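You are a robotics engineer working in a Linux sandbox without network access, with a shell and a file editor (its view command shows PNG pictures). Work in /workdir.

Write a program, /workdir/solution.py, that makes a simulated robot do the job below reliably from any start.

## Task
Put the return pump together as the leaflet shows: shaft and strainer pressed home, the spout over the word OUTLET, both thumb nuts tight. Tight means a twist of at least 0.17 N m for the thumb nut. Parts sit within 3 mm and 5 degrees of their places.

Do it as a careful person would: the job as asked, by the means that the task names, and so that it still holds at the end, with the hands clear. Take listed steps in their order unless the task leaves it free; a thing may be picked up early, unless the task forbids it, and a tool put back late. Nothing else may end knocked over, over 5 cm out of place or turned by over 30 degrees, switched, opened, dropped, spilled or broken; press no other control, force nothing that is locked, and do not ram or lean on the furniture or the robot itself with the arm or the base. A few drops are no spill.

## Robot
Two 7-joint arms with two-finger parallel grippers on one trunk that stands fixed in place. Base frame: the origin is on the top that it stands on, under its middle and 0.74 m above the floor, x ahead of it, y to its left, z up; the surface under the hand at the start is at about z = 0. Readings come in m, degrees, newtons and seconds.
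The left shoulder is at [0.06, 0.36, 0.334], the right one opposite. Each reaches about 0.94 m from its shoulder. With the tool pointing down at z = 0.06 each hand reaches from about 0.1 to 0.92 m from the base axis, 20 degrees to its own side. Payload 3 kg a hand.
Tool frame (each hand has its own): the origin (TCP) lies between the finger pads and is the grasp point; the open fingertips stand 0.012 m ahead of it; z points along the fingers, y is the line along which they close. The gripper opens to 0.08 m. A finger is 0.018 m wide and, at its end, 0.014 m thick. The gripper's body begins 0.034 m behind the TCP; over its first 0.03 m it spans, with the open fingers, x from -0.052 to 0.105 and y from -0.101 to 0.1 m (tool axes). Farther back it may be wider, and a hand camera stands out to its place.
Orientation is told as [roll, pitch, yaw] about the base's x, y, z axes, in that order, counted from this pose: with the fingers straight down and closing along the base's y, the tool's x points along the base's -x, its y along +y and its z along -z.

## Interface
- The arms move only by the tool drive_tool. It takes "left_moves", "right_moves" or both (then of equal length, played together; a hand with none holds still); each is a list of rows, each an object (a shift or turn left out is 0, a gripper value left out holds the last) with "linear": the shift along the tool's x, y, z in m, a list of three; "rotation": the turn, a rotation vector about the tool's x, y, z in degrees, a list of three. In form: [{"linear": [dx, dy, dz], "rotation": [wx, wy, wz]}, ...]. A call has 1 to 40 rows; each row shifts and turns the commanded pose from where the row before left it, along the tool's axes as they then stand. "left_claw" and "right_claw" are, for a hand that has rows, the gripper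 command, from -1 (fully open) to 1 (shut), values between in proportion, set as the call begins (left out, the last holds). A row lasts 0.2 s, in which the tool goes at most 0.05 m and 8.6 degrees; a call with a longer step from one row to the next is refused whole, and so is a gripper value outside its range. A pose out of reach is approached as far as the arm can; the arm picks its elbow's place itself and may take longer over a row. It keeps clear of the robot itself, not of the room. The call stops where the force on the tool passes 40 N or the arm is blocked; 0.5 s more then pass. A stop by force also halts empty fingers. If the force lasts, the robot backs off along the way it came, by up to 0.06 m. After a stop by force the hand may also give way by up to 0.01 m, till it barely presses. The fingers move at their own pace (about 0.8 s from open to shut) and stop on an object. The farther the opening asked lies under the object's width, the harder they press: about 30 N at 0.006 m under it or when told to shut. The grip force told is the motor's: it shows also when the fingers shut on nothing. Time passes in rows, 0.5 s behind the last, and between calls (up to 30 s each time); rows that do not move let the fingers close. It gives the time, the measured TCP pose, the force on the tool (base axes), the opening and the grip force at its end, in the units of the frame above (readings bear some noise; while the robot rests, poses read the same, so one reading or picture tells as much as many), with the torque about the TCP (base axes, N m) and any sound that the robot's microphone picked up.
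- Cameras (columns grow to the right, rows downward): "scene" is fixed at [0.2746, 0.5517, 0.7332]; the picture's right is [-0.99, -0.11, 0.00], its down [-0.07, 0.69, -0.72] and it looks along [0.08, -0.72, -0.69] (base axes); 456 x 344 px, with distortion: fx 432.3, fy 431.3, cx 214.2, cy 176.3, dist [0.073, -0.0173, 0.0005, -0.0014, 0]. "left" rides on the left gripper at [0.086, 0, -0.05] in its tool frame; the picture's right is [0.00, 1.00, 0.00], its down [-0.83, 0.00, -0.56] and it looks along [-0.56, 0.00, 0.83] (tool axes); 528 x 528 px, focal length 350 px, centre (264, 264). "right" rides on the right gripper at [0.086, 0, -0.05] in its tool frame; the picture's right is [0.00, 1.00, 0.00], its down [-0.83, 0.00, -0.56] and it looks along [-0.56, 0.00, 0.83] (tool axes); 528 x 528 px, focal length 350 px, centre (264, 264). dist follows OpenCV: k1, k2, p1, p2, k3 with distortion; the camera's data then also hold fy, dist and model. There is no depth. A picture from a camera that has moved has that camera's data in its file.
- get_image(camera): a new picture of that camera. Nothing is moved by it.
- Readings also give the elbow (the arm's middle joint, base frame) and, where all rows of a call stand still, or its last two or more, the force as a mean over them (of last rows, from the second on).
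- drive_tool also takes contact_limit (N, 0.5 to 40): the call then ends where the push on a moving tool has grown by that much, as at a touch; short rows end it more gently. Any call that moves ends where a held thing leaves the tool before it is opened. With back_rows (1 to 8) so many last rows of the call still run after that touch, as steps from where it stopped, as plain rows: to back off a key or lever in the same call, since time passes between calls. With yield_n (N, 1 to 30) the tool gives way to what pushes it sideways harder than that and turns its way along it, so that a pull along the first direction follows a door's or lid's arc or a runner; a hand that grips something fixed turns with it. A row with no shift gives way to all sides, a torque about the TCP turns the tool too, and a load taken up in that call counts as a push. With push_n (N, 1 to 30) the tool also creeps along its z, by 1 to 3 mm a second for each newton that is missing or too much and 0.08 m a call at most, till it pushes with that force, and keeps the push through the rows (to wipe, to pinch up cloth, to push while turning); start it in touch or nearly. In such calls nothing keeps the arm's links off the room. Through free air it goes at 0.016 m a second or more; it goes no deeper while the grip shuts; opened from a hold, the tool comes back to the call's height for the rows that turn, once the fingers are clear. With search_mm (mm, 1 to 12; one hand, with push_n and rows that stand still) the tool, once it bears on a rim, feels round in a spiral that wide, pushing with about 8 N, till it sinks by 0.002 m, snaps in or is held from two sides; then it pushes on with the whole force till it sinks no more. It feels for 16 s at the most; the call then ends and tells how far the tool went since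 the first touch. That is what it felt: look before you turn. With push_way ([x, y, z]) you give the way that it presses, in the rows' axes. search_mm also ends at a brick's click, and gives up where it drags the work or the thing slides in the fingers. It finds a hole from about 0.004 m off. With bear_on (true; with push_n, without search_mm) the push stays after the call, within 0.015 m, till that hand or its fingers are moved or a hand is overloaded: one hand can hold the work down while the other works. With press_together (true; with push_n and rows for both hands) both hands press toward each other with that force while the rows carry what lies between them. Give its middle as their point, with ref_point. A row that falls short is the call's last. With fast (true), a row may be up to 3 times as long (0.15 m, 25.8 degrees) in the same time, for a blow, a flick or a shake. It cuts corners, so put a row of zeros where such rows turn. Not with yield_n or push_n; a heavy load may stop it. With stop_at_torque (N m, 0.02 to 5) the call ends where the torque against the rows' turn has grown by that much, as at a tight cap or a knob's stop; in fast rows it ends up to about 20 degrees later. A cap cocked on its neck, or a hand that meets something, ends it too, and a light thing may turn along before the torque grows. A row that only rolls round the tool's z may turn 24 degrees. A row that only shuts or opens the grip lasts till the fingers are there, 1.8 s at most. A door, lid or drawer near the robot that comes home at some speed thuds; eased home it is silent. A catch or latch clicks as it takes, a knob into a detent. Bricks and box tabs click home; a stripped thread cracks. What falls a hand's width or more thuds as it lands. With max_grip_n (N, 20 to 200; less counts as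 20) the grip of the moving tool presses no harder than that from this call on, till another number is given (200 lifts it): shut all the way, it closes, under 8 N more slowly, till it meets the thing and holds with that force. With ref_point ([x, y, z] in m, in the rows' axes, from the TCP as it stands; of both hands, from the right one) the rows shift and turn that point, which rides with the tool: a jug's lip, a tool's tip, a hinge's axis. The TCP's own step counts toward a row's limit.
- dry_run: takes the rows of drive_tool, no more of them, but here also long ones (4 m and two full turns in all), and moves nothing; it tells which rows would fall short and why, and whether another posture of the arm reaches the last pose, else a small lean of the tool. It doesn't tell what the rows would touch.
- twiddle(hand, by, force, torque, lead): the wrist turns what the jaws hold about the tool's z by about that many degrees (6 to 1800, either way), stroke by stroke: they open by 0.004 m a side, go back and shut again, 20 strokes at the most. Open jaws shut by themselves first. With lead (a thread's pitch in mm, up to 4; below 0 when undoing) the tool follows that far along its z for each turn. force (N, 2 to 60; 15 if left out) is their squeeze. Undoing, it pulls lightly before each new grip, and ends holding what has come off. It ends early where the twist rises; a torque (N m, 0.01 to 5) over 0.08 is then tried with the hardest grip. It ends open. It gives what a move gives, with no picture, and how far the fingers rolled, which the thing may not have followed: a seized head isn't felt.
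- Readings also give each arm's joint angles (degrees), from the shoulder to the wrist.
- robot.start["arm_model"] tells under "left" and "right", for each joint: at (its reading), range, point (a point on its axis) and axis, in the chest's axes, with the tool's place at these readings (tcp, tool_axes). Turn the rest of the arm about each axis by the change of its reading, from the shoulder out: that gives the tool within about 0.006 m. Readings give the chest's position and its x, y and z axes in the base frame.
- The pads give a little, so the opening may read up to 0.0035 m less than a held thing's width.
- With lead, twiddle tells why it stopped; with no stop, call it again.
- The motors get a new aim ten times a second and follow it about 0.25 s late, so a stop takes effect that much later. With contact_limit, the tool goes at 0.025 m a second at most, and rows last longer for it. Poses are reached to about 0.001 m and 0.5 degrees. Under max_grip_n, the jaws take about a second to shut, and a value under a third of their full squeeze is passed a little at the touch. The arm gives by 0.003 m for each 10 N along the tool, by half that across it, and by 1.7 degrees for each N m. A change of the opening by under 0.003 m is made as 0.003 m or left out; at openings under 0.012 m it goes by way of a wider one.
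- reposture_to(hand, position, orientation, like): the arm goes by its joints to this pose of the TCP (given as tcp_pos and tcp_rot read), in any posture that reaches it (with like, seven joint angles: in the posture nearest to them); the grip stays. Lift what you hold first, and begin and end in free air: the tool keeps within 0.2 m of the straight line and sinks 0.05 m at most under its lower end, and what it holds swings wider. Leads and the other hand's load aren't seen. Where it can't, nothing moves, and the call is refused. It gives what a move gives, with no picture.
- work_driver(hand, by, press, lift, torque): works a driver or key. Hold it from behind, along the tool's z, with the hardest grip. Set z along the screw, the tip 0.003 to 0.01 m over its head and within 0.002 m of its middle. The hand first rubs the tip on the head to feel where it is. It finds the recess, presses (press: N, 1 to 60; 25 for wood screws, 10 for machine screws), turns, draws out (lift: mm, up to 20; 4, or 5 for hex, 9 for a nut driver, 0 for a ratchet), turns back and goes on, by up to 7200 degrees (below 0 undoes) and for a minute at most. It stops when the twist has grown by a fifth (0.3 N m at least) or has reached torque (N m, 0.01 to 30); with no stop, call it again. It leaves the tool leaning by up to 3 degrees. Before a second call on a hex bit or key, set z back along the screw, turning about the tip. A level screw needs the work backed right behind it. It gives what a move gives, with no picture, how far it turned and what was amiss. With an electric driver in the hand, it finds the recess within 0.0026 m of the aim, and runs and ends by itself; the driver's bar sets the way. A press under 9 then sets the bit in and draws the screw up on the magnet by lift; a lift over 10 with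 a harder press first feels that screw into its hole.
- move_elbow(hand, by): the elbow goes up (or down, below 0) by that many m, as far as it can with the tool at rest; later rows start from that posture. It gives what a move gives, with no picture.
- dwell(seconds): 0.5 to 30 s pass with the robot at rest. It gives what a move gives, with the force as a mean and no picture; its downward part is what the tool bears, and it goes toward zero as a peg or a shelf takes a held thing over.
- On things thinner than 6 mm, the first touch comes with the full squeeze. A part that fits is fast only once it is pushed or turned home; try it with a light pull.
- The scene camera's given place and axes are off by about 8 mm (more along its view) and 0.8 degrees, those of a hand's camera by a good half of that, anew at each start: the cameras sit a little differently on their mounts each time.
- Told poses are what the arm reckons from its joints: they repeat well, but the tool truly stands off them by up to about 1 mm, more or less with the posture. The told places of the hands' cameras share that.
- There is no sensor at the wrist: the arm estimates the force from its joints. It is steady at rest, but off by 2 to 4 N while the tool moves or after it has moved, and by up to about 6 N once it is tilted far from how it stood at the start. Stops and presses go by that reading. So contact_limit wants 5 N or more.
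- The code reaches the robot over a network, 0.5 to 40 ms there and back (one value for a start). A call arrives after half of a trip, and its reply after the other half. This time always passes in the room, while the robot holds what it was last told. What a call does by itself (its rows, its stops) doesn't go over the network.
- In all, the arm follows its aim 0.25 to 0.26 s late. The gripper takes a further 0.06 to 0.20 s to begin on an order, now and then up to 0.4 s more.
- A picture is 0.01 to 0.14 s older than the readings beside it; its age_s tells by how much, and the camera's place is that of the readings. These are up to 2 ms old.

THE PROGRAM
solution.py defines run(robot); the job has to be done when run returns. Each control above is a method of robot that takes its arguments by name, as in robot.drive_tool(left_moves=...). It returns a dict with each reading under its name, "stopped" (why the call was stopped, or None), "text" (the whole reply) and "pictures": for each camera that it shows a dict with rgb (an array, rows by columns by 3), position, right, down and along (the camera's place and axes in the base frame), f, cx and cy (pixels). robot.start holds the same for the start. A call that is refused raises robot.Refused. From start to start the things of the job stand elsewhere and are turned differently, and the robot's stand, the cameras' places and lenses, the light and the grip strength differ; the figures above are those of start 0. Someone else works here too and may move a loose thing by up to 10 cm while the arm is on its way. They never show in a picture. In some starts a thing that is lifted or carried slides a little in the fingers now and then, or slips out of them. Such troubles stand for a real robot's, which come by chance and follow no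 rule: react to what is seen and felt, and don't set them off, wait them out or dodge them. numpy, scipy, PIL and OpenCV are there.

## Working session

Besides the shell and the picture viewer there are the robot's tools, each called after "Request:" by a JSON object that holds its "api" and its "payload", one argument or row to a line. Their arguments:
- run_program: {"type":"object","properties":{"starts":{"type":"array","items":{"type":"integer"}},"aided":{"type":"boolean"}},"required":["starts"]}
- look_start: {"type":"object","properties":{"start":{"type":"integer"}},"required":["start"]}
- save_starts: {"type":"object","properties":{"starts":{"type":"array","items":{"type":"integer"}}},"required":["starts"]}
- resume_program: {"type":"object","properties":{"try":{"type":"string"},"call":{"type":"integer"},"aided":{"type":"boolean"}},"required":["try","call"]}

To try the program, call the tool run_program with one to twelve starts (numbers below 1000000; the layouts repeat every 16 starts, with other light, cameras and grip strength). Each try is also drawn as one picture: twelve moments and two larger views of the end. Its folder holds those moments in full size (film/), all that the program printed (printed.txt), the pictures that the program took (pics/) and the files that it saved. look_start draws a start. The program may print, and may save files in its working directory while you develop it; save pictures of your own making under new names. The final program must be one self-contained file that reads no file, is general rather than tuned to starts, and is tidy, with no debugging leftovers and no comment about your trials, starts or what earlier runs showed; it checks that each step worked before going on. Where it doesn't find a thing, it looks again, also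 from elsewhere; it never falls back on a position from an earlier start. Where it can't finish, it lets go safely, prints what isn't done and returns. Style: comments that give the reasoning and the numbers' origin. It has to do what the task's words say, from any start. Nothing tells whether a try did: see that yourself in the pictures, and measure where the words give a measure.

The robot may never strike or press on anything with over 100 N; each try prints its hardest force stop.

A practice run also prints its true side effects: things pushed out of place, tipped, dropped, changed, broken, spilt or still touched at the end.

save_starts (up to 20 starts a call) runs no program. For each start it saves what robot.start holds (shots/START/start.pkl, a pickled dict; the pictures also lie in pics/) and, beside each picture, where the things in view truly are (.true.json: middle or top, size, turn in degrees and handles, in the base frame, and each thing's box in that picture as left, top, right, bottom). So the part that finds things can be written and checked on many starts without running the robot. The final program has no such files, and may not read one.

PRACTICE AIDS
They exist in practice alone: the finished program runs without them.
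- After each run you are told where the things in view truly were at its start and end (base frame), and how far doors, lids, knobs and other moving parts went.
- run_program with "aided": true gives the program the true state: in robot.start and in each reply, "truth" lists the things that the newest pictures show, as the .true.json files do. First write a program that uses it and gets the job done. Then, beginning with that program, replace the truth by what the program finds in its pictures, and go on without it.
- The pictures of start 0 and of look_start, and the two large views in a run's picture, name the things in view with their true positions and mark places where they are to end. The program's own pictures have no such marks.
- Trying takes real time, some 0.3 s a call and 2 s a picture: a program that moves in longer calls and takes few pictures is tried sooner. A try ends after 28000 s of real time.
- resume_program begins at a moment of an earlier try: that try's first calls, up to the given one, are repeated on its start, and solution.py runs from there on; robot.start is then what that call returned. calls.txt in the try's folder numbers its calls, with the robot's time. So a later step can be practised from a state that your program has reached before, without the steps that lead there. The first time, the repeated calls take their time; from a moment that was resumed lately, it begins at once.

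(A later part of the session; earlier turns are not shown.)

```bash
cd /workdir; sed -n 1000,1400p solution.py
```

```text
                 Cylinder(WHITE, 12.5, 46, 65), marks=[(22, (0, 0, 62)), (6.7, (0, 0, 65))],
                 ends=[Cylinder(SHADED, 34, 46, 60.6)])
RING = Shape(Torus(ORANGE, 52.2, 4.25, 2.1))
COVER = Shape(Cylinder(BLUE, 57.5, 0, 22), Cylinder(BLUE, 55, 20, 23.3), Cylinder(BLUE, 28.8, 20, 40),
              Cylinder(BLUE, 26.6, 20, 41.7), Block(BLUE, (113.5, 19.7), 0.2, 4.7),
              Cylinder(BLUE, 18, 20, 60.8, (0, 0, 10.8), turn(EX, 90)),
              marks=[(7.3, (STUD_X, 0, 4.7)), (7.3, (-STUD_X, 0, 4.7)), (21.7, (0, 0, 41.7))])
NUT = Shape(Cylinder(WHITE, 13.8, 0, 25), Cylinder(WHITE, 24.85, 24, 34.75), Cylinder(WHITE, 21.8, 25, 36.25),
            marks=[(21.8, (0, 0, 36.25))],
            ends=[Cylinder(SHADED, 13.8, -0.05, 0), Cylinder(BLACK, 7.1, -0.1, 0),
                  Cylinder(SHADED, 24.85, 23.95, 24), Cylinder(SHADED, 21.8, 36.25, 36.3)])
STRAINER = Shape(Cylinder(BLACK, 35.5, 0, 43.4))


def hull(shape, where):
    return [Convex.around(where @ solid.frame, solid.corners) for solid in shape.solids]


class Thing:
    """Something to be found on the bench.

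    patch: the tone that gives it away, where on its axis that is, and how thick and long it looks (mm).
    rests: the ways it can rest, each as its axis's angle from the vertical and the level under it (mm).
    """

    def __init__(self, name, shape, patch, rests=((0, 0),), is_round=False):
        self.name, self.shape, self.rests, self.is_round = name, shape, rests, is_round
        self.tone, (self.patch_at, self.thickness, self.extent) = patch[0], np.array(patch[1:]) * MM
        self.where, self.last_seen, self.last_axis = None, None, EZ

    @property
    def middle(self):
        return apply(self.where, self.shape.middle)

    @property
    def corners(self):
        return apply(self.where, self.shape.corners)

    def resting(self, xy, yaw, lean=0, level=0):
        """Its pose with the patch over a point and its axis leaning towards a yaw."""
        axes = turn(EZ, yaw) @ turn(EY, lean)
        return pose(np.r_[xy - axes[:2, 2] * self.patch_at, level * MM - (self.shape.corners @ axes[2]).min()], axes)


class Part(Thing):
    """A part of the pump.

    grip: how far up its axis the fingers take it, and how wide it is there (mm).
    levels: the height of its lower end where it first meets the pump, is plainly in, is let go, and ends (mm).
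    """

    def __init__(self, name, shape, patch, rests, grip, levels, x=0.0):
        super().__init__(name, shape, patch, rests, is_round=shape is not COVER)
        self.grip_at, self.width = np.array(grip) * MM
        self.meets, self.entered, self.released, self.seated = np.array(levels) * MM
        self.x, self.hull = x * MM, Convex.around(pose(), shape.corners)
        self.skin = np.vstack([apply(solid.frame, solid.corners * (1, 1, 0) + EZ * z)
                               for solid in shape.on_its_side.solids
                               for z in np.linspace(solid.corners[0, 2], solid.corners[-1, 2], 15)])
        self.snaps = shape in (SHAFT, STRAINER)
        self.placed = self.has_fallen = False

    def seat(self, level):
        """Its pose in the body's frame, with its lower end at a level."""
        return pose((self.x, 0, level))

    def spun(self, where):
        """The poses that are as good as this one: a round part may be turned about its axis."""
        return [where @ pose(axes=turn(EZ, spin)) for spin in range(0, 360 if self.is_round else 1, 30)]

    def seats(self, body):
        """The poses in which it may be let go."""
        return self.spun(body @ self.seat(self.released))


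def pump_parts():
    """The parts in the leaflet's order. A nut lies level on its head's rim, or sags onto its shank."""
    nut = NUT, (WHITE, 24, 26, 30), ((90, 0), (77, 0), (180, 0), (0, 0)), (30, 25), (102.8, 101.0, 99, 92.9)
    return [Part("shaft", SHAFT, (WHITE, 41, 6, 82), ((90, 0), (90, 10), (0, 0)), (78, 6), (43.5, 39, 29.5, 29.5)),
            Part("impeller", IMPELLER, (WHITE, 58, 38, 38), ((0, 0), (82, 0)), (62, 38), (111.5, 108.5, 41.6, 41)),
            Part("seal ring", RING, (ORANGE, 2, 5, 57), ((0, 19), (0, 0)), (2.1, 4.5), (113, 113, 113, 83.9)),
            Part("cover", COVER, (BLUE, 20, 58, 58), ((0, 0),), (38, 28.8), (STUD_TOP, 91, 88, 88)),
            Part("first thumb nut", *nut, x=-STUD_X), Part("second thumb nut", *nut, x=STUD_X),
            Part("strainer", STRAINER, (BLACK, 21.7, 36, 40), ((90, 0), (0, 0)), (32, 35.5), (129.7, 125, 116, 116))]


def end_for_end(shape, where):
    """The pose of a plain cylinder that looks the same, with its ends exchanged."""
    return where @ pose(2 * shape.middle, turn(EX, 180))


def slots_last(where, views):
    """The strainer's pose with the smooth sleeve at its origin and the slotted half beyond."""
    poses, stripes = (where, end_for_end(STRAINER, where)), np.zeros(2)
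    for view, (k, candidate) in itertools.product(views, enumerate(poses)):
        eye = apply(inverse(candidate), view.eye[:3, 3]) - STRAINER.middle
        arc = turn(EZ, heading(eye) + np.arange(-40, 41, 5)) @ EX * STRAINER.solids[0].radius
        pixels = view.project(apply(candidate, arc[:, None] + np.arange(32, 39)[:, None] * EZ * MM))
        if view.sample(view.free(), pixels).min() > 0:
            shade = view.sample(view.log, pixels).mean((1, 2))
            stripes[k] += np.abs(np.diff(shade, 2)).mean() * length(eye[:2]) / length(eye) ** 3
    return poses[stripes.argmax()]


def level_axes(where):
    """Upright axes whose x points the way that a pose leans."""
    return turn(EZ, heading(where[:3, 2] if abs(where[2, 2]) < 0.9 else where[:3, 0]))


def clearest(views, masks, point, count):
    """The nearest of the views that show a point, and their masks."""
    shown = [(view, mask) for view, mask in zip(views, masks) if view.sample(mask, view.project(point[None])) > 0]
    shown.sort(key=lambda pair: length(pair[0].eye[:3, 3] - point))
    return [view for view, _ in shown[:count]], [mask for _, mask in shown[:count]]


def rated_fit(shape, where, views, spread, blockers=(), axes=np.eye(3)):
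    """Fit a shape from a good guess; gives its pose and how plainly it shows there, up to 1."""
    reach = np.clip(max(spread[:3]) / max(view.pixel_size(where[:3, 3]) for view in views), 4, 12)
    where, support = fit(shape, where, views, spread, blockers, (reach, reach * 0.7, 4, 3, 2), axes)
    masks = [view.free(blockers, length(where[:3, 3] - view.eye[:3, 3])) for view in views]
    contrast, shown = match(shape, where, views, masks, np.zeros((1, 3)))
    return where, np.sqrt(max(contrast[0], 0) * support * min(1, shown[0] / 0.6))


def plainest(fits):
    """The best of some (pose, score) pairs."""
    return max(fits, key=lambda pair: pair[1])


def settle(thing, shape, where, views, blockers, slack=4 * MM):
    """The same for a thing at rest, which keeps its height and can only turn in some ways."""
    lying = abs(where[2, 2]) < 0.9
    spread = [slack, slack, 0.5 * MM, 0, 3 * (lying and len(views) > 1), 8 if lying or not thing.is_round else 0]
    return rated_fit(shape, where, views, spread, blockers, level_axes(where))


def search(thing, views, low, high, blockers, by_tone=True, rests=None):
    """The poses within a rectangle at which a thing shows in some views, the plainest first."""
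    shape, tone = (thing.shape, thing.tone) if by_tone else (thing.shape.by_edges(), NO_TONE)
    masks = [view.free(blockers) for view in views]
    found, places = [], {}
    for lean, level in rests or thing.rests:
        sample = thing.resting(np.zeros(2), 0, lean, level)
        height = round(apply(sample, EZ * thing.patch_at)[2], 2)
        if height not in places:
            places[height] = spots(views, masks, low, high, tone, height, thing.thickness, thing.extent)
        for xy in places[height][:6]:
            point = np.r_[xy, height]
            near, _ = clearest(views, masks, point, 3)
            if not near:
                continue
            # Guesses are tried on pixels so large that the thing only just shows.
            pixel = max(1.4 * MM, min(thing.thickness / 4, thing.extent / 22))
            small = [view.coarse(int(np.clip(pixel / view.pixel_size(point) + 0.3, 1, 8))) for view in near]
            radius = length(apply(sample, shape.corners)[:, :2]).max()
            turns = 1 if thing.is_round and lean % 180 == 0 else int(2 * np.pi * radius / (4 * pixel))
            guesses = [thing.resting(xy, yaw, lean, level) for yaw in np.arange(turns) * 360 / turns]
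            small_masks = [view.free(blockers, length(point - view.eye[:3, 3])) for view in small]
            where = best_match(shape, guesses, small, small_masks, thing.extent / (4 if by_tone else 2.5), 1.2 * pixel)
            found.append(settle(thing, shape, where, near, blockers, 3 * pixel))
    return sorted(found, key=lambda pair: -pair[1])


# ------------------------------------------------------------------ choosing a hand and a grip
STAND_OFF = 0.06  # from this far before a grip, the hand's camera has the part in the middle of its picture
TIPS = np.array([[0.009, 0, 0.012], [-0.009, 0, 0.012]])  # the corners of the fingertips
# Costs of a plan: up to EASY no joint, obstacle or lean is near its limit; beyond HOPELESS it is not tried.
EASY, HOPELESS = 6.0, 16.0
# A way to take a part: the pose of the point between the pads, the part's width there, how far below that
# point the fingertips may reach, an extra cost, and how far behind that point the TCP stays.
Grip = collections.namedtuple("Grip", "pinch width depth cost back", defaults=[0.0])


def grip(height, tilt=0.0, spin=0.0):
    """A tool pose in a part's frame: the TCP on its axis, the fingers leaning about their closing line."""
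    return pose(EZ * height, turn(EZ, spin) @ POINTING_DOWN @ turn(EY, tilt))


def centring_grips(part, where):
    """The grips that centre a part at rest between the pads; leaning ones reach no deeper than a straight one."""
    lying = abs(where[2, 2]) < 0.9
    tools = [where @ grip(part.grip_at, tilt, spin) for tilt in range(-180, 180, 15)
             for spin in range(0, 360, 180 if lying else 30)]
    return [Grip(tool, part.width, np.inf if lying else 0.012, 0) for tool in tools
            if angle_between(tool[:3, 2], -EZ) < (62 if lying else 47)]


def pinches(ring, where):
    """Squeezed from outside the ring gives way, so it is pinched by its wall, 5 mm from the fingertips."""
    walls = [where @ grip(ring.grip_at, 0, spin) @ pose(EY * side * RING.solids[0].radius)
             for spin in range(0, 360, 15) for side in (1, -1)]
    return [Grip(wall @ pose(axes=turn(EY, tilt)), ring.width, 0.008, 0, back=0.007)
            for wall in walls for tilt in range(-45, 46, 15)]


def rough_grips(part, where):
    """Grips from any side, to get a part that is not upright out of a corner; it may twist as they close."""
    if where[2, 2] > 0.9 or part.shape in (RING, COVER):
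        return []
    skin, middle, found = apply(where, part.skin), part.shape.middle[2], []
    # Beyond these leans the camera, or the gripper's back, meets the bench.
    for spin, tilt in itertools.product(range(0, 360, 15), (-50, -25, 0, 25, 50)):
        axes = level_axes(where) @ turn(EZ, spin) @ POINTING_DOWN @ turn(EY, tilt)
        lengthwise = abs(axes[:, 1] @ where[:3, 2]) > 0.6
        if part.shape is STRAINER and lengthwise:
            continue  # a finger would go into its open end, and carry it off
        for along in (0, 0.01 - middle, middle - 0.01) if middle > 0.025 and not lengthwise else (0,):
            point = apply(where, EZ * (middle + along))
            local = (skin - point) @ axes
            between_pads = local[np.abs(local[:, 0]) < 0.011, 1]
            for depth, aside in itertools.product((np.inf, 5 * MM), (0, 0.01, -0.01)):
                width = np.ptp(between_pads) + 2 * abs(aside)
                centre = point + axes[:, 1] * ((between_pads.min() + between_pads.max()) / 2 + aside)
                cost = 1 + 3 * abs(np.sin(np.radians(2 * spin))) + (depth < np.inf) + 200 * abs(aside) + 30 * abs(along)
                found += [Grip(pose(centre, axes), width, depth, cost)] * int(width < OPEN - 0.012)
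    return found


def lean_cost(tool, lying):
    """A part that lies has to be turned upright, so leaning by 45 degrees at both ends is normal for it."""
    return (angle_between(tool[:3, 2], -EZ) / (60 if lying else 45)) ** 2


def lifted(tool, part, held, level):
    """The tool pose raised until the part in it, and the fingers, are at least at this level."""
    lowest = min(apply(tool @ inverse(held), part.shape.corners)[:, 2].min(), tool[2, 3] - 0.02)
    return shifted(tool, EZ * max(0.0, level - lowest))


class Plan:
    """One hand takes a part where it has a certain width, and brings it to a target pose."""

    def __init__(self, cost, hand=None, held=None, width=0.0):
        self.cost, self.hand, self.width = cost, hand, width
        self.target, self.is_relay, self.troubles, self.sink = None, False, 0, 0.0
        self.held = held  # the tool's pose in the part's frame
        # Wide enough for some millimetres of error; inside the ring there is less room.
        self.opening = min(OPEN, width + (0.012 if width < 0.005 else 0.018))

    def by(self, hand):
        plan = copy.copy(self)
        plan.hand = hand
        return plan


class Planner(Mover):
    def __init__(self, robot):
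        super().__init__(robot)
        self.costs = {}  # of the ways weighed for the present choice

    def misses(self, hand, tool):
        """How often much the same pose of this hand has not worked out."""
        gaps = [apart(failed, tool) for who, failed in self.setbacks if who == hand]
        return sum(distance < 0.03 and angle < 25 for distance, angle in gaps)

    def options(self, part, where, grips=None):
        """Plans that begin with these grips, each raised until the fingers clear the bench, boards and rails."""
        grips = (pinches if part.shape is RING else centring_grips)(part, where) if grips is None else grips
        corners, plans = apply(where, part.shape.corners), []
        supports = [piece for piece in self.pieces([part.name])
                    if piece.top < max(corners[:, 2].min(), 0) + 0.012 and piece.distance(corners).min() < 0.04]
        for pinch, width, depth, cost, back in grips:
            tool, plan = pinch @ pose((0, 0, -back)), Plan(cost, width=width)
            tips = apply(tool, TIPS)[:, 2].min()
            raised = max(0, pinch[2, 3] - depth - tips, 0.5 * MM - tips)
            fingers = apply(tool, np.vstack([finger_skin(plan.opening), finger_skin(width)]))
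            for piece in supports:
                over = piece.distance(fingers * (1, 1, 0) + EZ * (piece.top - MM)) < 0.5 * MM
                raised = max(raised, piece.top + 0.5 * MM - fingers[over, 2].min(initial=1))
            plan.held, bite = inverse(where) @ shifted(tool, EZ * raised), pinch[2, 3] - tips - raised
            if bite > MM and part.hull.distance(apply(plan.held, HAND_SKIN)).min() > 4 * MM:
                # With little of the pads below the part's middle, the fingers are to feel for what is under it.
                plan.sink = 3 * MM if bite < 4 * MM else 0.0
                plan.cost += lean_cost(tool, abs(where[2, 2]) < 0.9) * (1 + shortfall(bite, 6 * MM) * 4)
                plan.cost += 3 * shortfall(bite, 6 * MM)
                plans += [plan.by(hand) for hand in HANDS]
        return plans

    def way_to_grip(self, tool):
        """Free air, stand-off and grip."""
        stand_off = tool @ pose((0, 0, -STAND_OFF))
        return [shifted(stand_off, EZ * max(0.03, TRAVEL_FLOOR + 0.05 - stand_off[2, 3])), stand_off, tool]

    def way_to_target(self, part, held, target):
        """Free air and target."""
        tool = target @ held
        level = max([TRAVEL_FLOOR] + [piece.top + 0.028 for piece in self.pieces([part.name])
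                                      if piece.distance(target[:3, 3] * (1, 1, 0) + EZ * (piece.top - MM)) < 0.05])
        return [lifted(tool, part, held, level), tool]

    def way_cost(self, hand, part, way, opening):
        key = hand, len(way), opening, (way[-1].round(3) + 0.0).tobytes()
        if key not in self.costs:
            tools = [way[-2]] + [shifted(way[-1], EZ * rise) for rise in (2 * MM, 0.04)]
            room = min(self.hand_room(tool, opening, [part.name]) for tool in tools)
            self.costs[key] = np.inf if room < 1.5 * MM else (
                self.best_posture(hand, way, start=READY)[0] + 2 * shortfall(room, 0.012)
                + 2 * self.misses(hand, way[-1]))
        return self.costs[key]

    def plan_target(self, part, taken, targets, best):
        """A better plan than the best so far, with this grip and one of some target poses, or else that one."""
        for target in targets:
            tool = target @ taken.held
            cost = taken.cost + lean_cost(tool, abs(taken.held[2, 2]) < 0.8)
            if cost + 0.4 < best.cost and angle_between(tool[:3, 2], -EZ) < 65:
                way = self.way_to_target(part, taken.held, target)
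                cost += self.way_cost(taken.hand, part, way, taken.width + 0.008)
                if cost < best.cost:
                    best = copy.copy(taken)
                    best.cost, best.target = cost, target
        return best

    def plan(self, part, where, options, targets, worst):
        """The cheapest of some grips with one of some target poses, if one costs less than the worst."""
        best = Plan(worst)
        for taken in sorted(map(copy.copy, options), key=lambda plan: plan.cost):
            downward = any(angle_between((target @ taken.held)[:3, 2], -EZ) < 65 for target in targets)
            if downward and taken.cost + 1.0 < best.cost:
                taken.cost += self.way_cost(taken.hand, part, self.way_to_grip(where @ taken.held), taken.opening)
                best = self.plan_target(part, taken, targets, best)
        return best if best.hand else None

    def free_places(self, part, near, count):
        """Places on the bench, well inside its edges and reach, with room all round; the nearest first."""
        points = grid((0.2, -0.33), (0.44, 0.33), 0.03).reshape(-1, 3) + EZ * 0.009
        room = np.min([piece.distance(points) for piece in self.pieces([part.name]) + TRUNK], 0)
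        cost = length(points - near) + 3 * np.clip(0.11 - room, 0, None)
        places = []
        for point in points[room > 0.05][cost[room > 0.05].argsort()]:
            if all(length(point[:2] - place) > 0.1 for place in places):
                places.append(point[:2])
        return places[:count]

    def choose(self, part, seats):
        """Straight to its seat if that goes well; else first to where the part can be taken better."""
        self.costs, options = {}, self.options(part, part.where)
        best = self.plan(part, part.where, options, seats, HOPELESS)
        if best and best.cost < EASY:
            return best
        # Setting a part down needs no precision, so an awkward grip counts for less there.
        worst = best.cost - 2.5 if best else HOPELESS
        options += self.options(part, part.where, rough_grips(part, part.where))
        # What lies is laid down again, and the rest as it was at first.
        upright = part.where[2, 2]
        lean = next((lean for lean, _ in part.rests if lean % 180 and abs(upright) < 0.9), part.rests[0][0])
        for place in self.free_places(part, part.middle, 3):
            for yaw in range(0, 360 if lean or not part.is_round else 1, 45):
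                rest = part.resting(place, yaw, lean)
                onward = self.plan(part, rest, self.options(part, rest), seats, min(worst, EASY))
                # A hand cannot lean enough to lay down what stands on its head, but it can tip it past its balance.
                laid = part.resting(place, yaw, 125) if upright < -0.9 else rest
                targets = part.spun(laid) if abs(upright) > 0.9 else [laid]
                relay = onward and self.plan(part, part.where, options, targets,
                                             min(HOPELESS, (worst - onward.cost) * 3))
                if relay:
                    best, worst, relay.is_relay = relay, onward.cost + relay.cost / 3, True
            if worst < EASY - 1:
                break
        return best


# ------------------------------------------------------------------ finding everything
# What of the robot itself could be taken for a part: the trunk, and the plates under the arms.
ROBOT_BLOCKERS = [box_skin(low, high, 1) for low, high in (
    ((-0.065, -0.052, 0), (0.045, 0.052, 0.08)), ((-0.135, -0.035, 0.07), (0.075, 0.035, 0.115)),
    ((-0.14, -0.022, 0.1), (0.01, 0.022, 0.5)),
    ((-0.1, 0.26, 0), (0.085, 0.46, 0.02)), ((-0.1, -0.46, 0), (0.085, -0.26, 0.02)))]
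SPHERE = unit(np.array([n for n in itertools.product((-1, 0, 1), repeat=3) if any(n)], float))
BENCH = (-0.05, -0.75), (0.75, 0.75)  # as far as the hands can work
# Views of the left hand that cover its half of the bench from 0.5 m: place, azimuths and elevation.
ANY_AZIMUTH = range(0, 360, 30)
SURVEY = [((0.2, 0.62), ANY_AZIMUTH, 90), ((0.32, 0.38), ANY_AZIMUTH, 90), ((0.5, 0.15), (-30, 0, 30), 62),
          ((0.34, 0.1), ANY_AZIMUTH, 90), ((0.14, -0.12), (180,), 75)]
# True things mostly score 0.7 to 1 in settle(); other things of their colour mostly stay under 0.55.
SURE, PLAIN = 0.7, 0.55
# On its seat a part scores 0.7 or more; the pump's own round edges can lend an absent one 0.5.
SEATED = 0.62


class Watcher(Planner):
    """Knows where the things are, and looks again where they no longer are."""

    def __init__(self, robot):
        super().__init__(robot)
        self.mounts = {hand: Mount() for hand in HANDS}
        self.body = Thing("pump body", BODY, (BLACK, 70, 80, 90))
        self.holder = Thing("holder", HOLDER, (WOOD, 10, 80, 100))
        self.parts = pump_parts()
        self.shaft, self.impeller, self.ring, self.cover, *self.nuts, self.strainer = self.parts
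        self.leaflet = None
        # Until the leaflet is found, it may stand anywhere ahead.
        self.obstacles["leaflet"] = [Convex.box(pose(), (0.3, -0.6, 0), (0.8, 0.6, 0.27))]

    def picture(self, hand):
        picture = self.call("get_image", camera=hand)["pictures"][hand]
        limbs = [apply(self.tool(other(hand)), points)
                 for points in HAND_BOXES + np.split(finger_skin(self.gap(other(hand))), 2)]
        for arm, shown in ((hand, BALL_LINK <= 3), (other(hand), ~BALL_IS_HAND)):
            centres = self.arms[arm].balls(self.joints(arm))[0]
```

```bash
cd /workdir; sed -n 1400,1860p solution.py
```

```text
            centres = self.arms[arm].balls(self.joints(arm))[0]
            limbs += [centre + 1.05 * radius * SPHERE for centre, radius in zip(centres[shown], BALL_RADIUS[shown])]
        return View(picture, self.mounts[hand], self.tool(hand), self.gap(hand), limbs)

    def look(self, target, distance, directions, hands=HANDS):
        """A picture of a point from the handiest of some (azimuth, elevation) directions; None if there is none."""
        options = []
        for hand, (azimuth, elevation) in itertools.product(hands, directions):
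            tool = viewpoint(target, distance, azimuth, elevation)
            if self.hand_room(tool, OPEN) > 0.02:
                options.append((*self.best_posture(hand, [tool]), hand, tool))
        roomy = (option for option in sorted(options, key=lambda option: option[0]) if option[0] < 6
                 and self.arm_room(option[2], option[1], True, self.parked(other(option[2]), option[3][:3, 3])) > 0.02)
        for _, joints, hand, tool in itertools.islice(roomy, 3):
            try:
                self.make_way(hand, tool[:3, 3])
                self.travel(hand, joints)
            except Trouble:
                continue
            self.fingers(hand, OPEN)
            return self.picture(hand)
        return None

    def note(self, thing, where):
        thing.where = where
        self.obstacles.pop(thing.name, None)
        if where is not None:
            self.obstacles[thing.name] = hull(thing.shape, where)
            thing.last_seen, thing.last_axis = thing.middle, where[:3, 2]

    def blockers(self, *but, above=0.0):
        """Corner points of everything else that is known to rise above a level, and may hide a thing or pass for it."""
        known = [[apply(thing.where @ solid.frame, solid.corners) for solid in thing.shape.solids]
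                 for thing in [self.body, self.holder] + self.parts if thing.where is not None and thing not in but]
        known = [[corners for corners in solids if corners[:, 2].max() > above] for solids in known]
        leaflet = [] if self.leaflet is None else [apply(self.leaflet, LEAFLET_CORNERS)]
        return [np.vstack(solids) for solids in known if solids] + ROBOT_BLOCKERS + leaflet

    # -- the first look round

    def survey(self, turned=0):
        """Pictures of the whole bench, one by one; None for a place that no camera gets to see."""
        for hand, side in zip(HANDS, (1, -1)):
            for (x, y), azimuths, elevation in SURVEY:
                target = np.r_[turn(EZ, turned)[:2, :2] @ (0.04, 0) + (x - 0.04, side * y), 0]
                yield self.look(target, 0.52, [(azimuth, elevation) for azimuth in azimuths], [hand])

    def find_leaflet(self, views):
        """It is large, so coarse pictures do; it faces the robot, give or take 45 degrees."""
        views = [view.coarse(4) for view in views]
        guesses = [pose((0.56, 0, 0), turn(EZ, yaw)) for yaw in range(-135, -44, 5)]
        where = best_match(LEAFLET, guesses, views, [view.free() for view in views], (0.18, 0.42), 0.012)
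        self.fit_leaflet(where, views, 0.01)

    def fit_leaflet(self, where, views, error):
        """As an obstacle it is widened by what the fit may be off."""
        where, support = fit(LEAFLET, where, views, [0.02, 0.02, 0, 0, 0, 5], reaches=(4, 3, 2))
        if support > 0.5:
            self.leaflet = where
            corners = LEAFLET_CORNERS + np.sign(LEAFLET_CORNERS) * error
            self.obstacles["leaflet"] = [Convex.around(where, corners, [(0, -0.267, 0.142), (0, 0.267, 0.055)])]

    def find_body(self, views):
        """The body, and each camera's mount from how the body looks in its different views."""
        found = search(self.body, [view.coarse(3) for view in views], *BENCH, self.blockers(self.body))
        if not found or found[0][1] < 0.35:
            raise Trouble("the pump body was not found")
        self.note(self.body, found[0][0])
        for hand in HANDS:
            own = [view for view in views if view.mount is self.mounts[hand]]
            self.calibrate(hand, own, (9, 7, 5, 4, 3, 2))
            # Views from all round separate the camera's offset from the body's place.
            for side in (45, 135, 225, 315):
                view = self.look(apply(self.body.where, EZ * 0.07), 0.21,
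                                 itertools.product((side - 30, side, side + 30), (55, 70)), [hand])
                own += [view] if view else []
                views += [view] if view else []
            self.calibrate(hand, own, (9, 7, 5, 4, 3, 2, 2))
            self.mounts[hand].known = True
        where, support = fit(BODY, self.body.where, views, [2 * MM] * 3 + [0, 0, 1], self.blockers(self.body))
        if support < 0.5:
            raise Trouble("the pictures of the pump body do not agree")
        self.note(self.body, self.outlet_side(where, views))

    def calibrate(self, hand, views, reaches):
        where, _ = fit(BODY, self.body.where, views, [5 * MM, 5 * MM, 1 * MM, 0, 0, 2], self.blockers(self.body),
                       reaches, mount=self.mounts[hand])
        self.note(self.body, where)

    def outlet_side(self, where, views):
        """Turn the body's frame so that the white lettering on its black deck is on the -y side."""
        word = grid((-0.014, -0.0375), (0.014, -0.0325), 0.5 * MM).reshape(-1, 3) + EZ * DECK * MM
        frames = where, where @ pose(axes=turn(EZ, 180))
        mottled = np.zeros(2)
        for view in views:
            pixels = view.project(np.array([apply(frame, word) for frame in frames]))
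            if view.sample(view.free(), pixels).min() > 0:
                mottled += view.sample(view.log, pixels).mean(2).std(1)
        if mottled.max() < 2 * mottled.min() or mottled.max() == 0:
            raise Trouble("the word OUTLET was not found")
        return frames[mottled.argmax()]

    def look_round(self):
        for hand in HANDS:
            self.glide(hand, shifted(self.tool(hand), EZ * max(0, 0.42 - self.tool(hand)[2, 3])))
        views = list(filter(None, self.survey()))
        self.find_leaflet(views)
        self.find_body(views)
        if self.leaflet is not None:
            self.fit_leaflet(self.leaflet, [view.coarse(2) for view in views], 4 * MM)  # the mounts are known now
        # Plain colours first: what is known is masked, and cannot be taken for the white nuts.
        for part in [self.shaft, self.ring, self.cover, self.impeller, self.strainer] + self.nuts:
            self.spot(part, views, *BENCH)

    # -- loose parts

    def spot_holder(self, views, low, high):
        """The board alone looks much the same from both ends; the shaft and the ring tell them apart."""
        blockers = self.blockers(self.holder, self.shaft, self.ring)
        found = search(self.holder, views, np.array(low) - 0.06, np.array(high) + 0.06, blockers)
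        if not found or found[0][1] < PLAIN:
            return
        ends = [found[0][0] @ pose(axes=turn(EZ, yaw)) for yaw in (0, 180)]
        if self.holder.where is not None and self.shaft.placed:
            return self.note(self.holder, min(ends, key=lambda end: apart(end, self.holder.where)[1]))
        laden = joined((HOLDER, pose()), (SHAFT_END, SHAFT_ON_HOLDER), (RING, RING_ON_HOLDER))
        fits = [rated_fit(laden, end, views, [2 * MM, 2 * MM, 0.3 * MM, 0, 0, 2], blockers) for end in ends]
        self.note(self.holder, plainest(fits)[0])

    def round_about(self, part, where):
        """The blockers for a part in this pose; one that has fallen may lie on a board or on the deck."""
        if part.has_fallen:
            return self.blockers(part, above=apply(where, part.shape.corners)[:, 2].min() + 0.024)
        return self.blockers(part, *([self.holder, self.ring] if part in (self.shaft, self.ring) else []))

    def refit_in_socket(self, where, views):
        """The shaft stands straight in its holder's socket; once jolted, it leans there by up to 4 degrees."""
        shape = SHAFT.among(HOLDER, inverse(where) @ self.holder.where, by_tone=False)
        blockers = self.blockers(self.shaft, self.holder, self.ring)
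        best = rated_fit(shape, where, views, [2 * MM, 2 * MM, 0.3 * MM, 0, 0, 0], blockers)
        if best[1] < 0.85:
            for yaw, lean in [(0, 0)] + [(yaw, 4) for yaw in range(0, 360, 30)]:
                guess = pose(where[:3, 3], turn(turn(EZ, yaw) @ EX, lean) @ turn(EZ, heading(where[:3, 0])))
                leaning, score = rated_fit(shape, guess, views, [MM, MM, 0.3 * MM, 1, 1, 0], blockers)
                best = plainest([best, (leaning, score - 0.1)])
        return best

    def refit(self, part, where, views):
        """A part's pose and score from a good guess."""
        if part is self.shaft and where[2, 2] > 0.9 and self.holder.where is not None:
            return self.refit_in_socket(where, views)
        blockers = self.round_about(part, where)
        fits = [settle(part, part.shape, where, views, blockers)]
        if not part.is_round and fits[0][1] < 0.8:
            fits += [settle(part, part.shape, where @ pose(axes=turn(EZ, yaw)), views, blockers)
                     for yaw in (-12, -6, 6, 12)]
        if part.has_fallen:
            fits.append(settle(part, part.shape.by_edges(), where, views, blockers))
        return plainest(fits)

    def accept(self, part, where, views):
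        """Note a part that was found. A round one may be given any spin, so it gets the one that suits its grips."""
        if part is self.strainer:
            where = slots_last(where, views)
        if part is self.shaft and where[2, 2] < 0.9 and where[:3, 2] @ part.last_axis < 0:
            where = end_for_end(SHAFT, where)  # its ends look alike, but it most likely points as it did before
        if part is self.ring and self.holder.where is not None:
            across = unit(np.cross(where[:3, 2], self.holder.where[:3, 0]))  # some grips then fit between the rails
            where = pose(where[:3, 3], np.c_[np.cross(across, where[:3, 2]), across, where[:3, 2]])
        elif part.is_round:
            where = pose(where[:3, 3], turn(EZ, heading(where[:3, 2])) @ turn(EY, angle_between(where[:3, 2], EZ)))
        self.note(part, where)
        return True

    def spot(self, part, views, low, high):
        """Search a rectangle of the bench for a part, and note where it is; False if it does not show."""
        found, beside = [], [part]
        if part in (self.shaft, self.ring):
            beside += [self.holder, self.ring]
            self.spot_holder(views, low, high)
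            if self.holder.where is not None:
                place = SHAFT_ON_HOLDER if part is self.shaft else RING_ON_HOLDER
                found = [self.refit(part, self.holder.where @ place, views)]
        if not found or found[0][1] < PLAIN:
            found = search(part, views, low, high, self.blockers(*beside))
        return bool(found) and found[0][1] > PLAIN and self.accept(part, found[0][0], views)

    def suspects(self, part, view):
        """The poses in which a part that has fallen may lie, by one picture: on the bench or on the pump's deck."""
        seen = view.onto_level(np.array([(0, 0), (0, 1), (1, 0), (1, 1)]) * view.size, 0)[:, :2]
        bench = np.clip(seen.min(0), *BENCH), np.clip(seen.max(0), *BENCH)
        deck = self.body.middle[:2] - 0.05, self.body.middle[:2] + 0.05
        found = []
        for (area, level), by_tone in itertools.product(((bench, 0), (deck, DECK)), (True, False)):
            rests = {(lean, level) for lean, _ in part.rests}
            found += search(part, [view], *area, self.blockers(part, above=level * MM + 0.024), by_tone, rests)
        if part is self.shaft and self.holder.where is not None:
            found.append(self.refit(part, self.holder.where @ SHAFT_ON_HOLDER, [view]))
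        return [where for where, score in sorted(found, key=lambda pair: -pair[1]) if score > 0.45]

    def close_views(self, point, elevations=(50, 70)):
        """Pictures of a point from two different sides; in a corner, from wherever a camera gets to."""
        views, azimuths = [], ANY_AZIMUTH
        anyhow = (*elevations, 35, 90)
        for distance, heights in [(0.2, elevations)] * 2 + [(0.3, elevations)] * 2 + [(0.3, anyhow), (0.4, anyhow)]:
            directions = [way for way in itertools.product(azimuths, heights) if self.in_sight(point, *way)]
            view = self.look(point, distance, directions) if len(views) < 2 else None
            if view:
                views, azimuths = views + [view], heading(view.eye[:3, 2]) + np.arange(60, 301, 30)
        return views

    def can_rest(self, part, where):
        """A part that has fallen neither floats nor lies inside the pump; loose things it may have pushed away."""
        skin = apply(where, part.skin)
        gaps = {name: min(piece.distance(skin).min() for piece in pieces) for name, pieces in self.obstacles.items()}
        if part is self.shaft and gaps.get(self.holder.name, 0) < -1.5 * MM:
            return False  # the holder's rails and edges look just like the shaft lying along them
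        return min(skin[:, 2].min(), *gaps.values()) < 5 * MM and gaps[self.body.name] > -3.5 * MM

    def inspect(self, part, where, eye):
        """A suspect's score, pose and pictures from close by. If it leans on a board, it is nearer to the eye."""
        middle, lying = apply(where, part.shape.middle), abs(where[2, 2]) < 0.9
        views = self.close_views(middle)
        if not views:
            return 0.0, where, views
        best, score = self.refit(part, where, views)
        if part is self.shaft and not lying:
            return score, best, views
        score *= self.can_rest(part, best)
        if len(views) > 1 and score < 0.85:
            axes, blockers = level_axes(where), self.round_about(part, where)
            guesses = [pose(middle + (eye - middle) * rise / (eye - middle)[2],
                            axes @ turn(EX, roll) @ turn(EY, pitch) @ axes.T) @ pose(-middle) @ where
                       for rise in np.arange(0, 0.022, 0.003) for pitch in range(-18, 19, 6)
                       for roll in ((0,) if lying else range(-18, 19, 9))]
            small = [view.coarse(2) for view in views]
            masks = [view.free(blockers, length(middle - view.eye[:3, 3])) for view in small]
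            for shape in (part.shape, part.shape.by_edges()):
                guess = best_match(shape, guesses, small, masks, 4.5 * MM, 1.5 * MM)
                leaning, rating = rated_fit(shape, guess, views, [2 * MM] * 3 + [4 * (not lying), 4, 4], blockers, axes)
                if rating - 0.05 > score and self.can_rest(part, leaning):
                    best, score = leaning, rating - 0.05
        return score, best, views

    def views_for(self, part):
        """Pictures from above and from the sides of where a part last was, then of all the bench."""
        if part.last_seen is not None:
            for distance, azimuths, elevations in ((0.38, ANY_AZIMUTH, (90, 75)), (0.3, range(0, 180, 30), (70, 55)),
                                                   (0.3, range(180, 360, 30), (70, 55))):
                yield self.look(np.r_[part.last_seen[:2], 0], distance, itertools.product(azimuths, elevations))
        yield from self.survey(turned=self.random.uniform(0, 360))

    def find(self, part):
        """Look for a part that is not where it was; it may have been moved, or have fallen in any way."""
        self.note(part, None)
        part.has_fallen, inspected, best = True, [], (0.0,)
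        doubt = 0.12 * (part is self.shaft)  # any straight edge is a fair match for it
        for count, view in enumerate(filter(None, self.views_for(part))):
            # From above, the pump's own round edges look like a part on its seat, so it must show from the sides too.
            if self.spot_on_seat(part, [view]):
                top = apply(part.where, part.shape.middle * (0, 0, 2))
                if self.spot_on_seat(part, self.close_views(top, (35, 50)) or [view]):
                    return
            for where in self.suspects(part, view)[:3]:
                middle = apply(where, part.shape.middle)
                if best[0] - doubt < SURE and sum(length(middle - place) < 0.02 for place in inspected) < 2:
                    best = max(best, self.inspect(part, where, view.eye[:3, 3]), key=lambda found: found[0])
                    inspected.append(middle)
            # The more places have shown nothing better, the more a fair match counts.
            if best[0] - doubt > max(SURE - 0.025 * count, PLAIN):
                return self.accept(part, *best[1:])
        raise Trouble(f"the {part.name} was not found")

    def still_there(self, part, view):
        """Refine a part's pose from close by; if it has been moved, search round there and say False."""
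        where, score = self.refit(part, part.where, [view])
        shift, twist = apart(where, part.where)
        # Right where it is expected, less is needed to believe in it.
        if score > (0.35 if shift < 3 * MM else PLAIN) and shift < 8 * MM and twist < 15:
            self.note(part, where)
            return True
        if part.has_fallen or not self.spot(part, [view], part.middle[:2] - 0.13, part.middle[:2] + 0.13):
            self.note(part, None)
        return False

    def neighbours_moved(self, part, view):
        """Other parts near this one may have been moved too, and the hand is to keep clear of them."""
        moved = False
        for neighbour in self.parts:
            if neighbour is part or neighbour.placed or neighbour.where is None:
                continue
            middle = neighbour.middle
            shown = view.sample(view.free(self.blockers(neighbour, self.holder)), view.project(neighbour.corners))
            if shown.min() > 0 and self.refit(neighbour, neighbour.where, [view])[1] < 0.35:
                self.spot(neighbour, [view], middle[:2] - 0.12, middle[:2] + 0.12)
                moved |= length(neighbour.middle - middle) > 8 * MM
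        return moved

    # -- the pump as it grows

    def assembly(self, *but):
        """The body with the parts that are on it, in the body's frame."""
        return joined((BODY, pose()), *[(part.shape, inverse(self.body.where) @ part.where)
                                        for part in self.parts if part.placed and part not in but])

    def in_sight(self, point, azimuth, elevation):
        """Whether the pump leaves a point in sight for a camera that looks this way."""
        eye = point - 0.2 * turn(EZ, azimuth) @ turn(EY, elevation) @ EX
        eye, point = apply(inverse(self.body.where), [eye, point])
        return self.assembly().first_hit(eye, point[None])[0][0] > 0.195

    def seen_body(self, views, blockers=(), but=()):
        """The body's pose as these pictures have it, with the arm's own error in this posture taken out."""
        where, _ = fit(self.assembly(*but), self.body.where, views, [1.2 * MM, 1.2 * MM, 0.6 * MM, 0, 0, 0.4],
                       [], (5, 4, 3, 2, 2), masks=[view.free(blockers) for view in views])
        return where

    def seen_on_pump(self, part, views, guess, spread):
        """Fit a part that is on the pump, from a guess in the body's frame; gives its pose there, and its score."""
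        body = self.seen_body(views, [apply(self.body.where @ guess, part.shape.corners)] * (part is not self.ring),
                              [part])
        shapes = [part.shape.among(self.assembly(part), inverse(guess), by_tone) for by_tone in (True, False)]
        where, score = plainest(rated_fit(shape, body @ guess, views, spread) for shape in shapes)
        return inverse(body) @ where, score

    def spot_on_seat(self, part, views):
        """A part that has left the fingers over the pump may stand on its seat, at any level."""
        self.note(part, None)
        masks, levels = [view.free() for view in views], np.arange(part.seated, part.meets + MM, MM)
        scores = [match(part.shape.among(self.assembly(part), inverse(part.seat(level)), by_tone=False),
                        self.body.where @ part.seat(level), views, masks, np.zeros((1, 3)))[0][0] for level in levels]
        guess = part.seat(levels[np.argmax(scores)])
        where, score = self.seen_on_pump(part, views, guess, [MM, MM, MM, 2, 2, 2 * (not part.is_round)])
        if score > SEATED and length(where[:2, 3] - guess[:2, 3]) < 2 * MM and angle_between(where[:3, 2], EZ) < 5:
            self.note(part, self.body.where @ part.seat(where[2, 3]))
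        return part.where is not None

    def is_started(self, part):
        """Whether a part stands on its seat's axis, low enough to be held there."""
        where = inverse(self.body.where) @ part.where
        return length(where[:2, 3] - (part.x, 0)) < 2 * MM and where[2, 3] < part.meets + MM


# ------------------------------------------------------------------ taking, carrying and putting down
TOUCH = 7.0  # N; the force reading itself wanders by up to 4 N while the tool moves


class Carrier(Watcher):
    def __init__(self, robot):
        super().__init__(robot)
        self.carried = None  # the plan of the part that is in a hand

    def holds(self, hand):
        """Whether anything is between the shut fingers: empty ones read 0, a pinched ring 2 mm or more."""
        if self.now[hand + "_grasp_force"] < 10:
            self.fingers(hand, 0)  # a stop by force halts the fingers where they are
        return self.gap(hand) > MM

    def check_hold(self, plan):
        """The pads give by up to 3.5 mm. A part that is only to be laid elsewhere may be held in any way."""
        if not self.holds(plan.hand):
            raise Trouble("it has left the fingers")
        gap = self.gap(plan.hand)
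        if not plan.is_relay and not min(0.7 * plan.width, plan.width - 4 * MM) < gap < plan.width + 4 * MM:
            plan.is_relay = True
            raise Trouble("it sits askew in the fingers")

    def reach(self, part):
        """Bring a hand to just before a grip, and give its plan; None if things are not where they were thought."""
        plan = self.choose(part, part.seats(self.body.where))
        if plan is None:
            self.note(part, None)
            raise Trouble("no grip on it is in reach")
        hand = plan.hand
        self.go(hand, self.way_to_grip(part.where @ plan.held))
        self.fingers(hand, OPEN)
        view = self.picture(hand)
        if not self.still_there(part, view) or self.neighbours_moved(part, view):
            return None
        way = self.way_to_grip(part.where @ plan.held)
        self.fingers(hand, plan.opening)
        if not self.in_reach(hand, *way):
            self.setbacks.append((hand, way[-1]))
            return None
        self.glide(hand, *way[:2])
        if self.still_there(part, self.picture(hand)):
            return plan
        self.withdraw(hand)
        return None

    def take(self, part, plan):
        hand, tool = plan.hand, part.where @ plan.held
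        self.line(hand, self.way_to_grip(tool)[1], shifted(tool, EZ * plan.sink), step=3 * MM, contact_limit=TOUCH + 3)
        if plan.sink and self.aim[hand] is not None:
            self.line(hand, shifted(tool, -EZ * plan.sink), step=MM, contact_limit=TOUCH)
            self.line(hand, self.tool(hand))
        arrived = apart(self.tool(hand), tool)[0] < 3 * MM + plan.sink / 3
        if arrived:
            self.fingers(hand, 0)
        narrowest = 0.3 * part.width if plan.is_relay else min(0.7 * part.width, part.width - 3.5 * MM)
        if not arrived or not narrowest < self.gap(hand) < min(plan.width + 4 * MM, plan.opening - 3 * MM):
            self.setbacks.append((hand, tool))
            self.fingers(hand, plan.opening)
            raise Trouble("the fingers did not get hold of it")
        self.carried, self.load[hand] = plan, apply(inverse(plan.held), part.shape.corners[::3])
        self.note(part, None)
        # First straight up, out of the shaft's socket.
        self.glide(hand, shifted(tool, EZ * (0.025 if part is self.shaft else 0.01)), step=4 * MM)
        self.withdraw(hand)

    def withdraw(self, hand, skip=(), rise=0.0):
        """Into free air: straight up if there is room for that, else back along the fingers first."""
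        start, ways = self.commanded(hand), []
        for corner in (start, start @ pose((0, 0, -STAND_OFF))):
            lowest = apply(corner, np.vstack([finger_skin(OPEN), HAND_SKIN, self.load[hand]]))[:, 2].min()
            up = max(TRAVEL_FLOOR - lowest, start[2, 3] + rise - corner[2, 3], 0)
            ways.append([corner, shifted(corner, EZ * up)])
        rooms = [min(self.hand_room(between(a, b, share), self.gap(hand), skip)
                     for a, b in ((start, way[0]), way) for share in (0.4, 0.7, 1)) for way in ways]
        if rooms[0] < 2 * MM and rooms[1] > rooms[0] + MM:
            ways = ways[1:]
        if apart(start, ways[0][-1])[0] > MM:
            shorter = [[way[0], between(*way, 0.6)] for way in ways]
            way = next((way for way in ways + shorter if self.in_reach(hand, *way)), ways[0])
            self.glide(hand, *way, step=0.012)

    def carry(self, part, plan):
        """To free air above the plan's target."""
        way = self.way_to_target(part, plan.held, plan.target)
        self.go(plan.hand, way)
        if not self.in_reach(plan.hand, *way):
            self.setbacks.append((plan.hand, way[-1]))
            raise Trouble("the arm cannot bring it down there")
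        self.glide(plan.hand, way[0])
        self.check_hold(plan)

    def let_go(self, part, plan):
        """Take the load off the arm first, or it would spring on as the fingers open."""
        hand = plan.hand
        self.line(hand, self.tool(hand), step=MM)
        self.fingers(hand, max(self.gap(hand) + 0.011, 0.0125) if part is not self.ring else 0.0125)
        self.carried, self.load[hand] = None, NO_LOAD
        self.note(part, self.tool(hand) @ inverse(plan.held))
        self.withdraw(hand, [part.name], rise=STAND_OFF)

    def set_down(self, part, plan):
        self.carry(part, plan)
        tool = plan.target @ plan.held
        # It may have slid or swung down in the fingers, so the last 40 mm are felt for.
        self.glide(plan.hand, shifted(tool, EZ * 0.04), step=0.012)
        self.line(plan.hand, shifted(tool, -EZ * MM), step=1.5 * MM, contact_limit=TOUCH)
        self.let_go(part, plan)
        self.note(part, plan.target)
        self.still_there(part, self.picture(plan.hand))

    def replan(self, part, targets, worst):
        """Find the part in the hand the best of some targets; False if none costs less than the worst."""
        self.costs, self.carried.cost = {}, 0.0
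        best = self.plan_target(part, self.carried, targets, Plan(worst))
        self.carried = best if best.hand else self.carried
        return best.hand is not None
```

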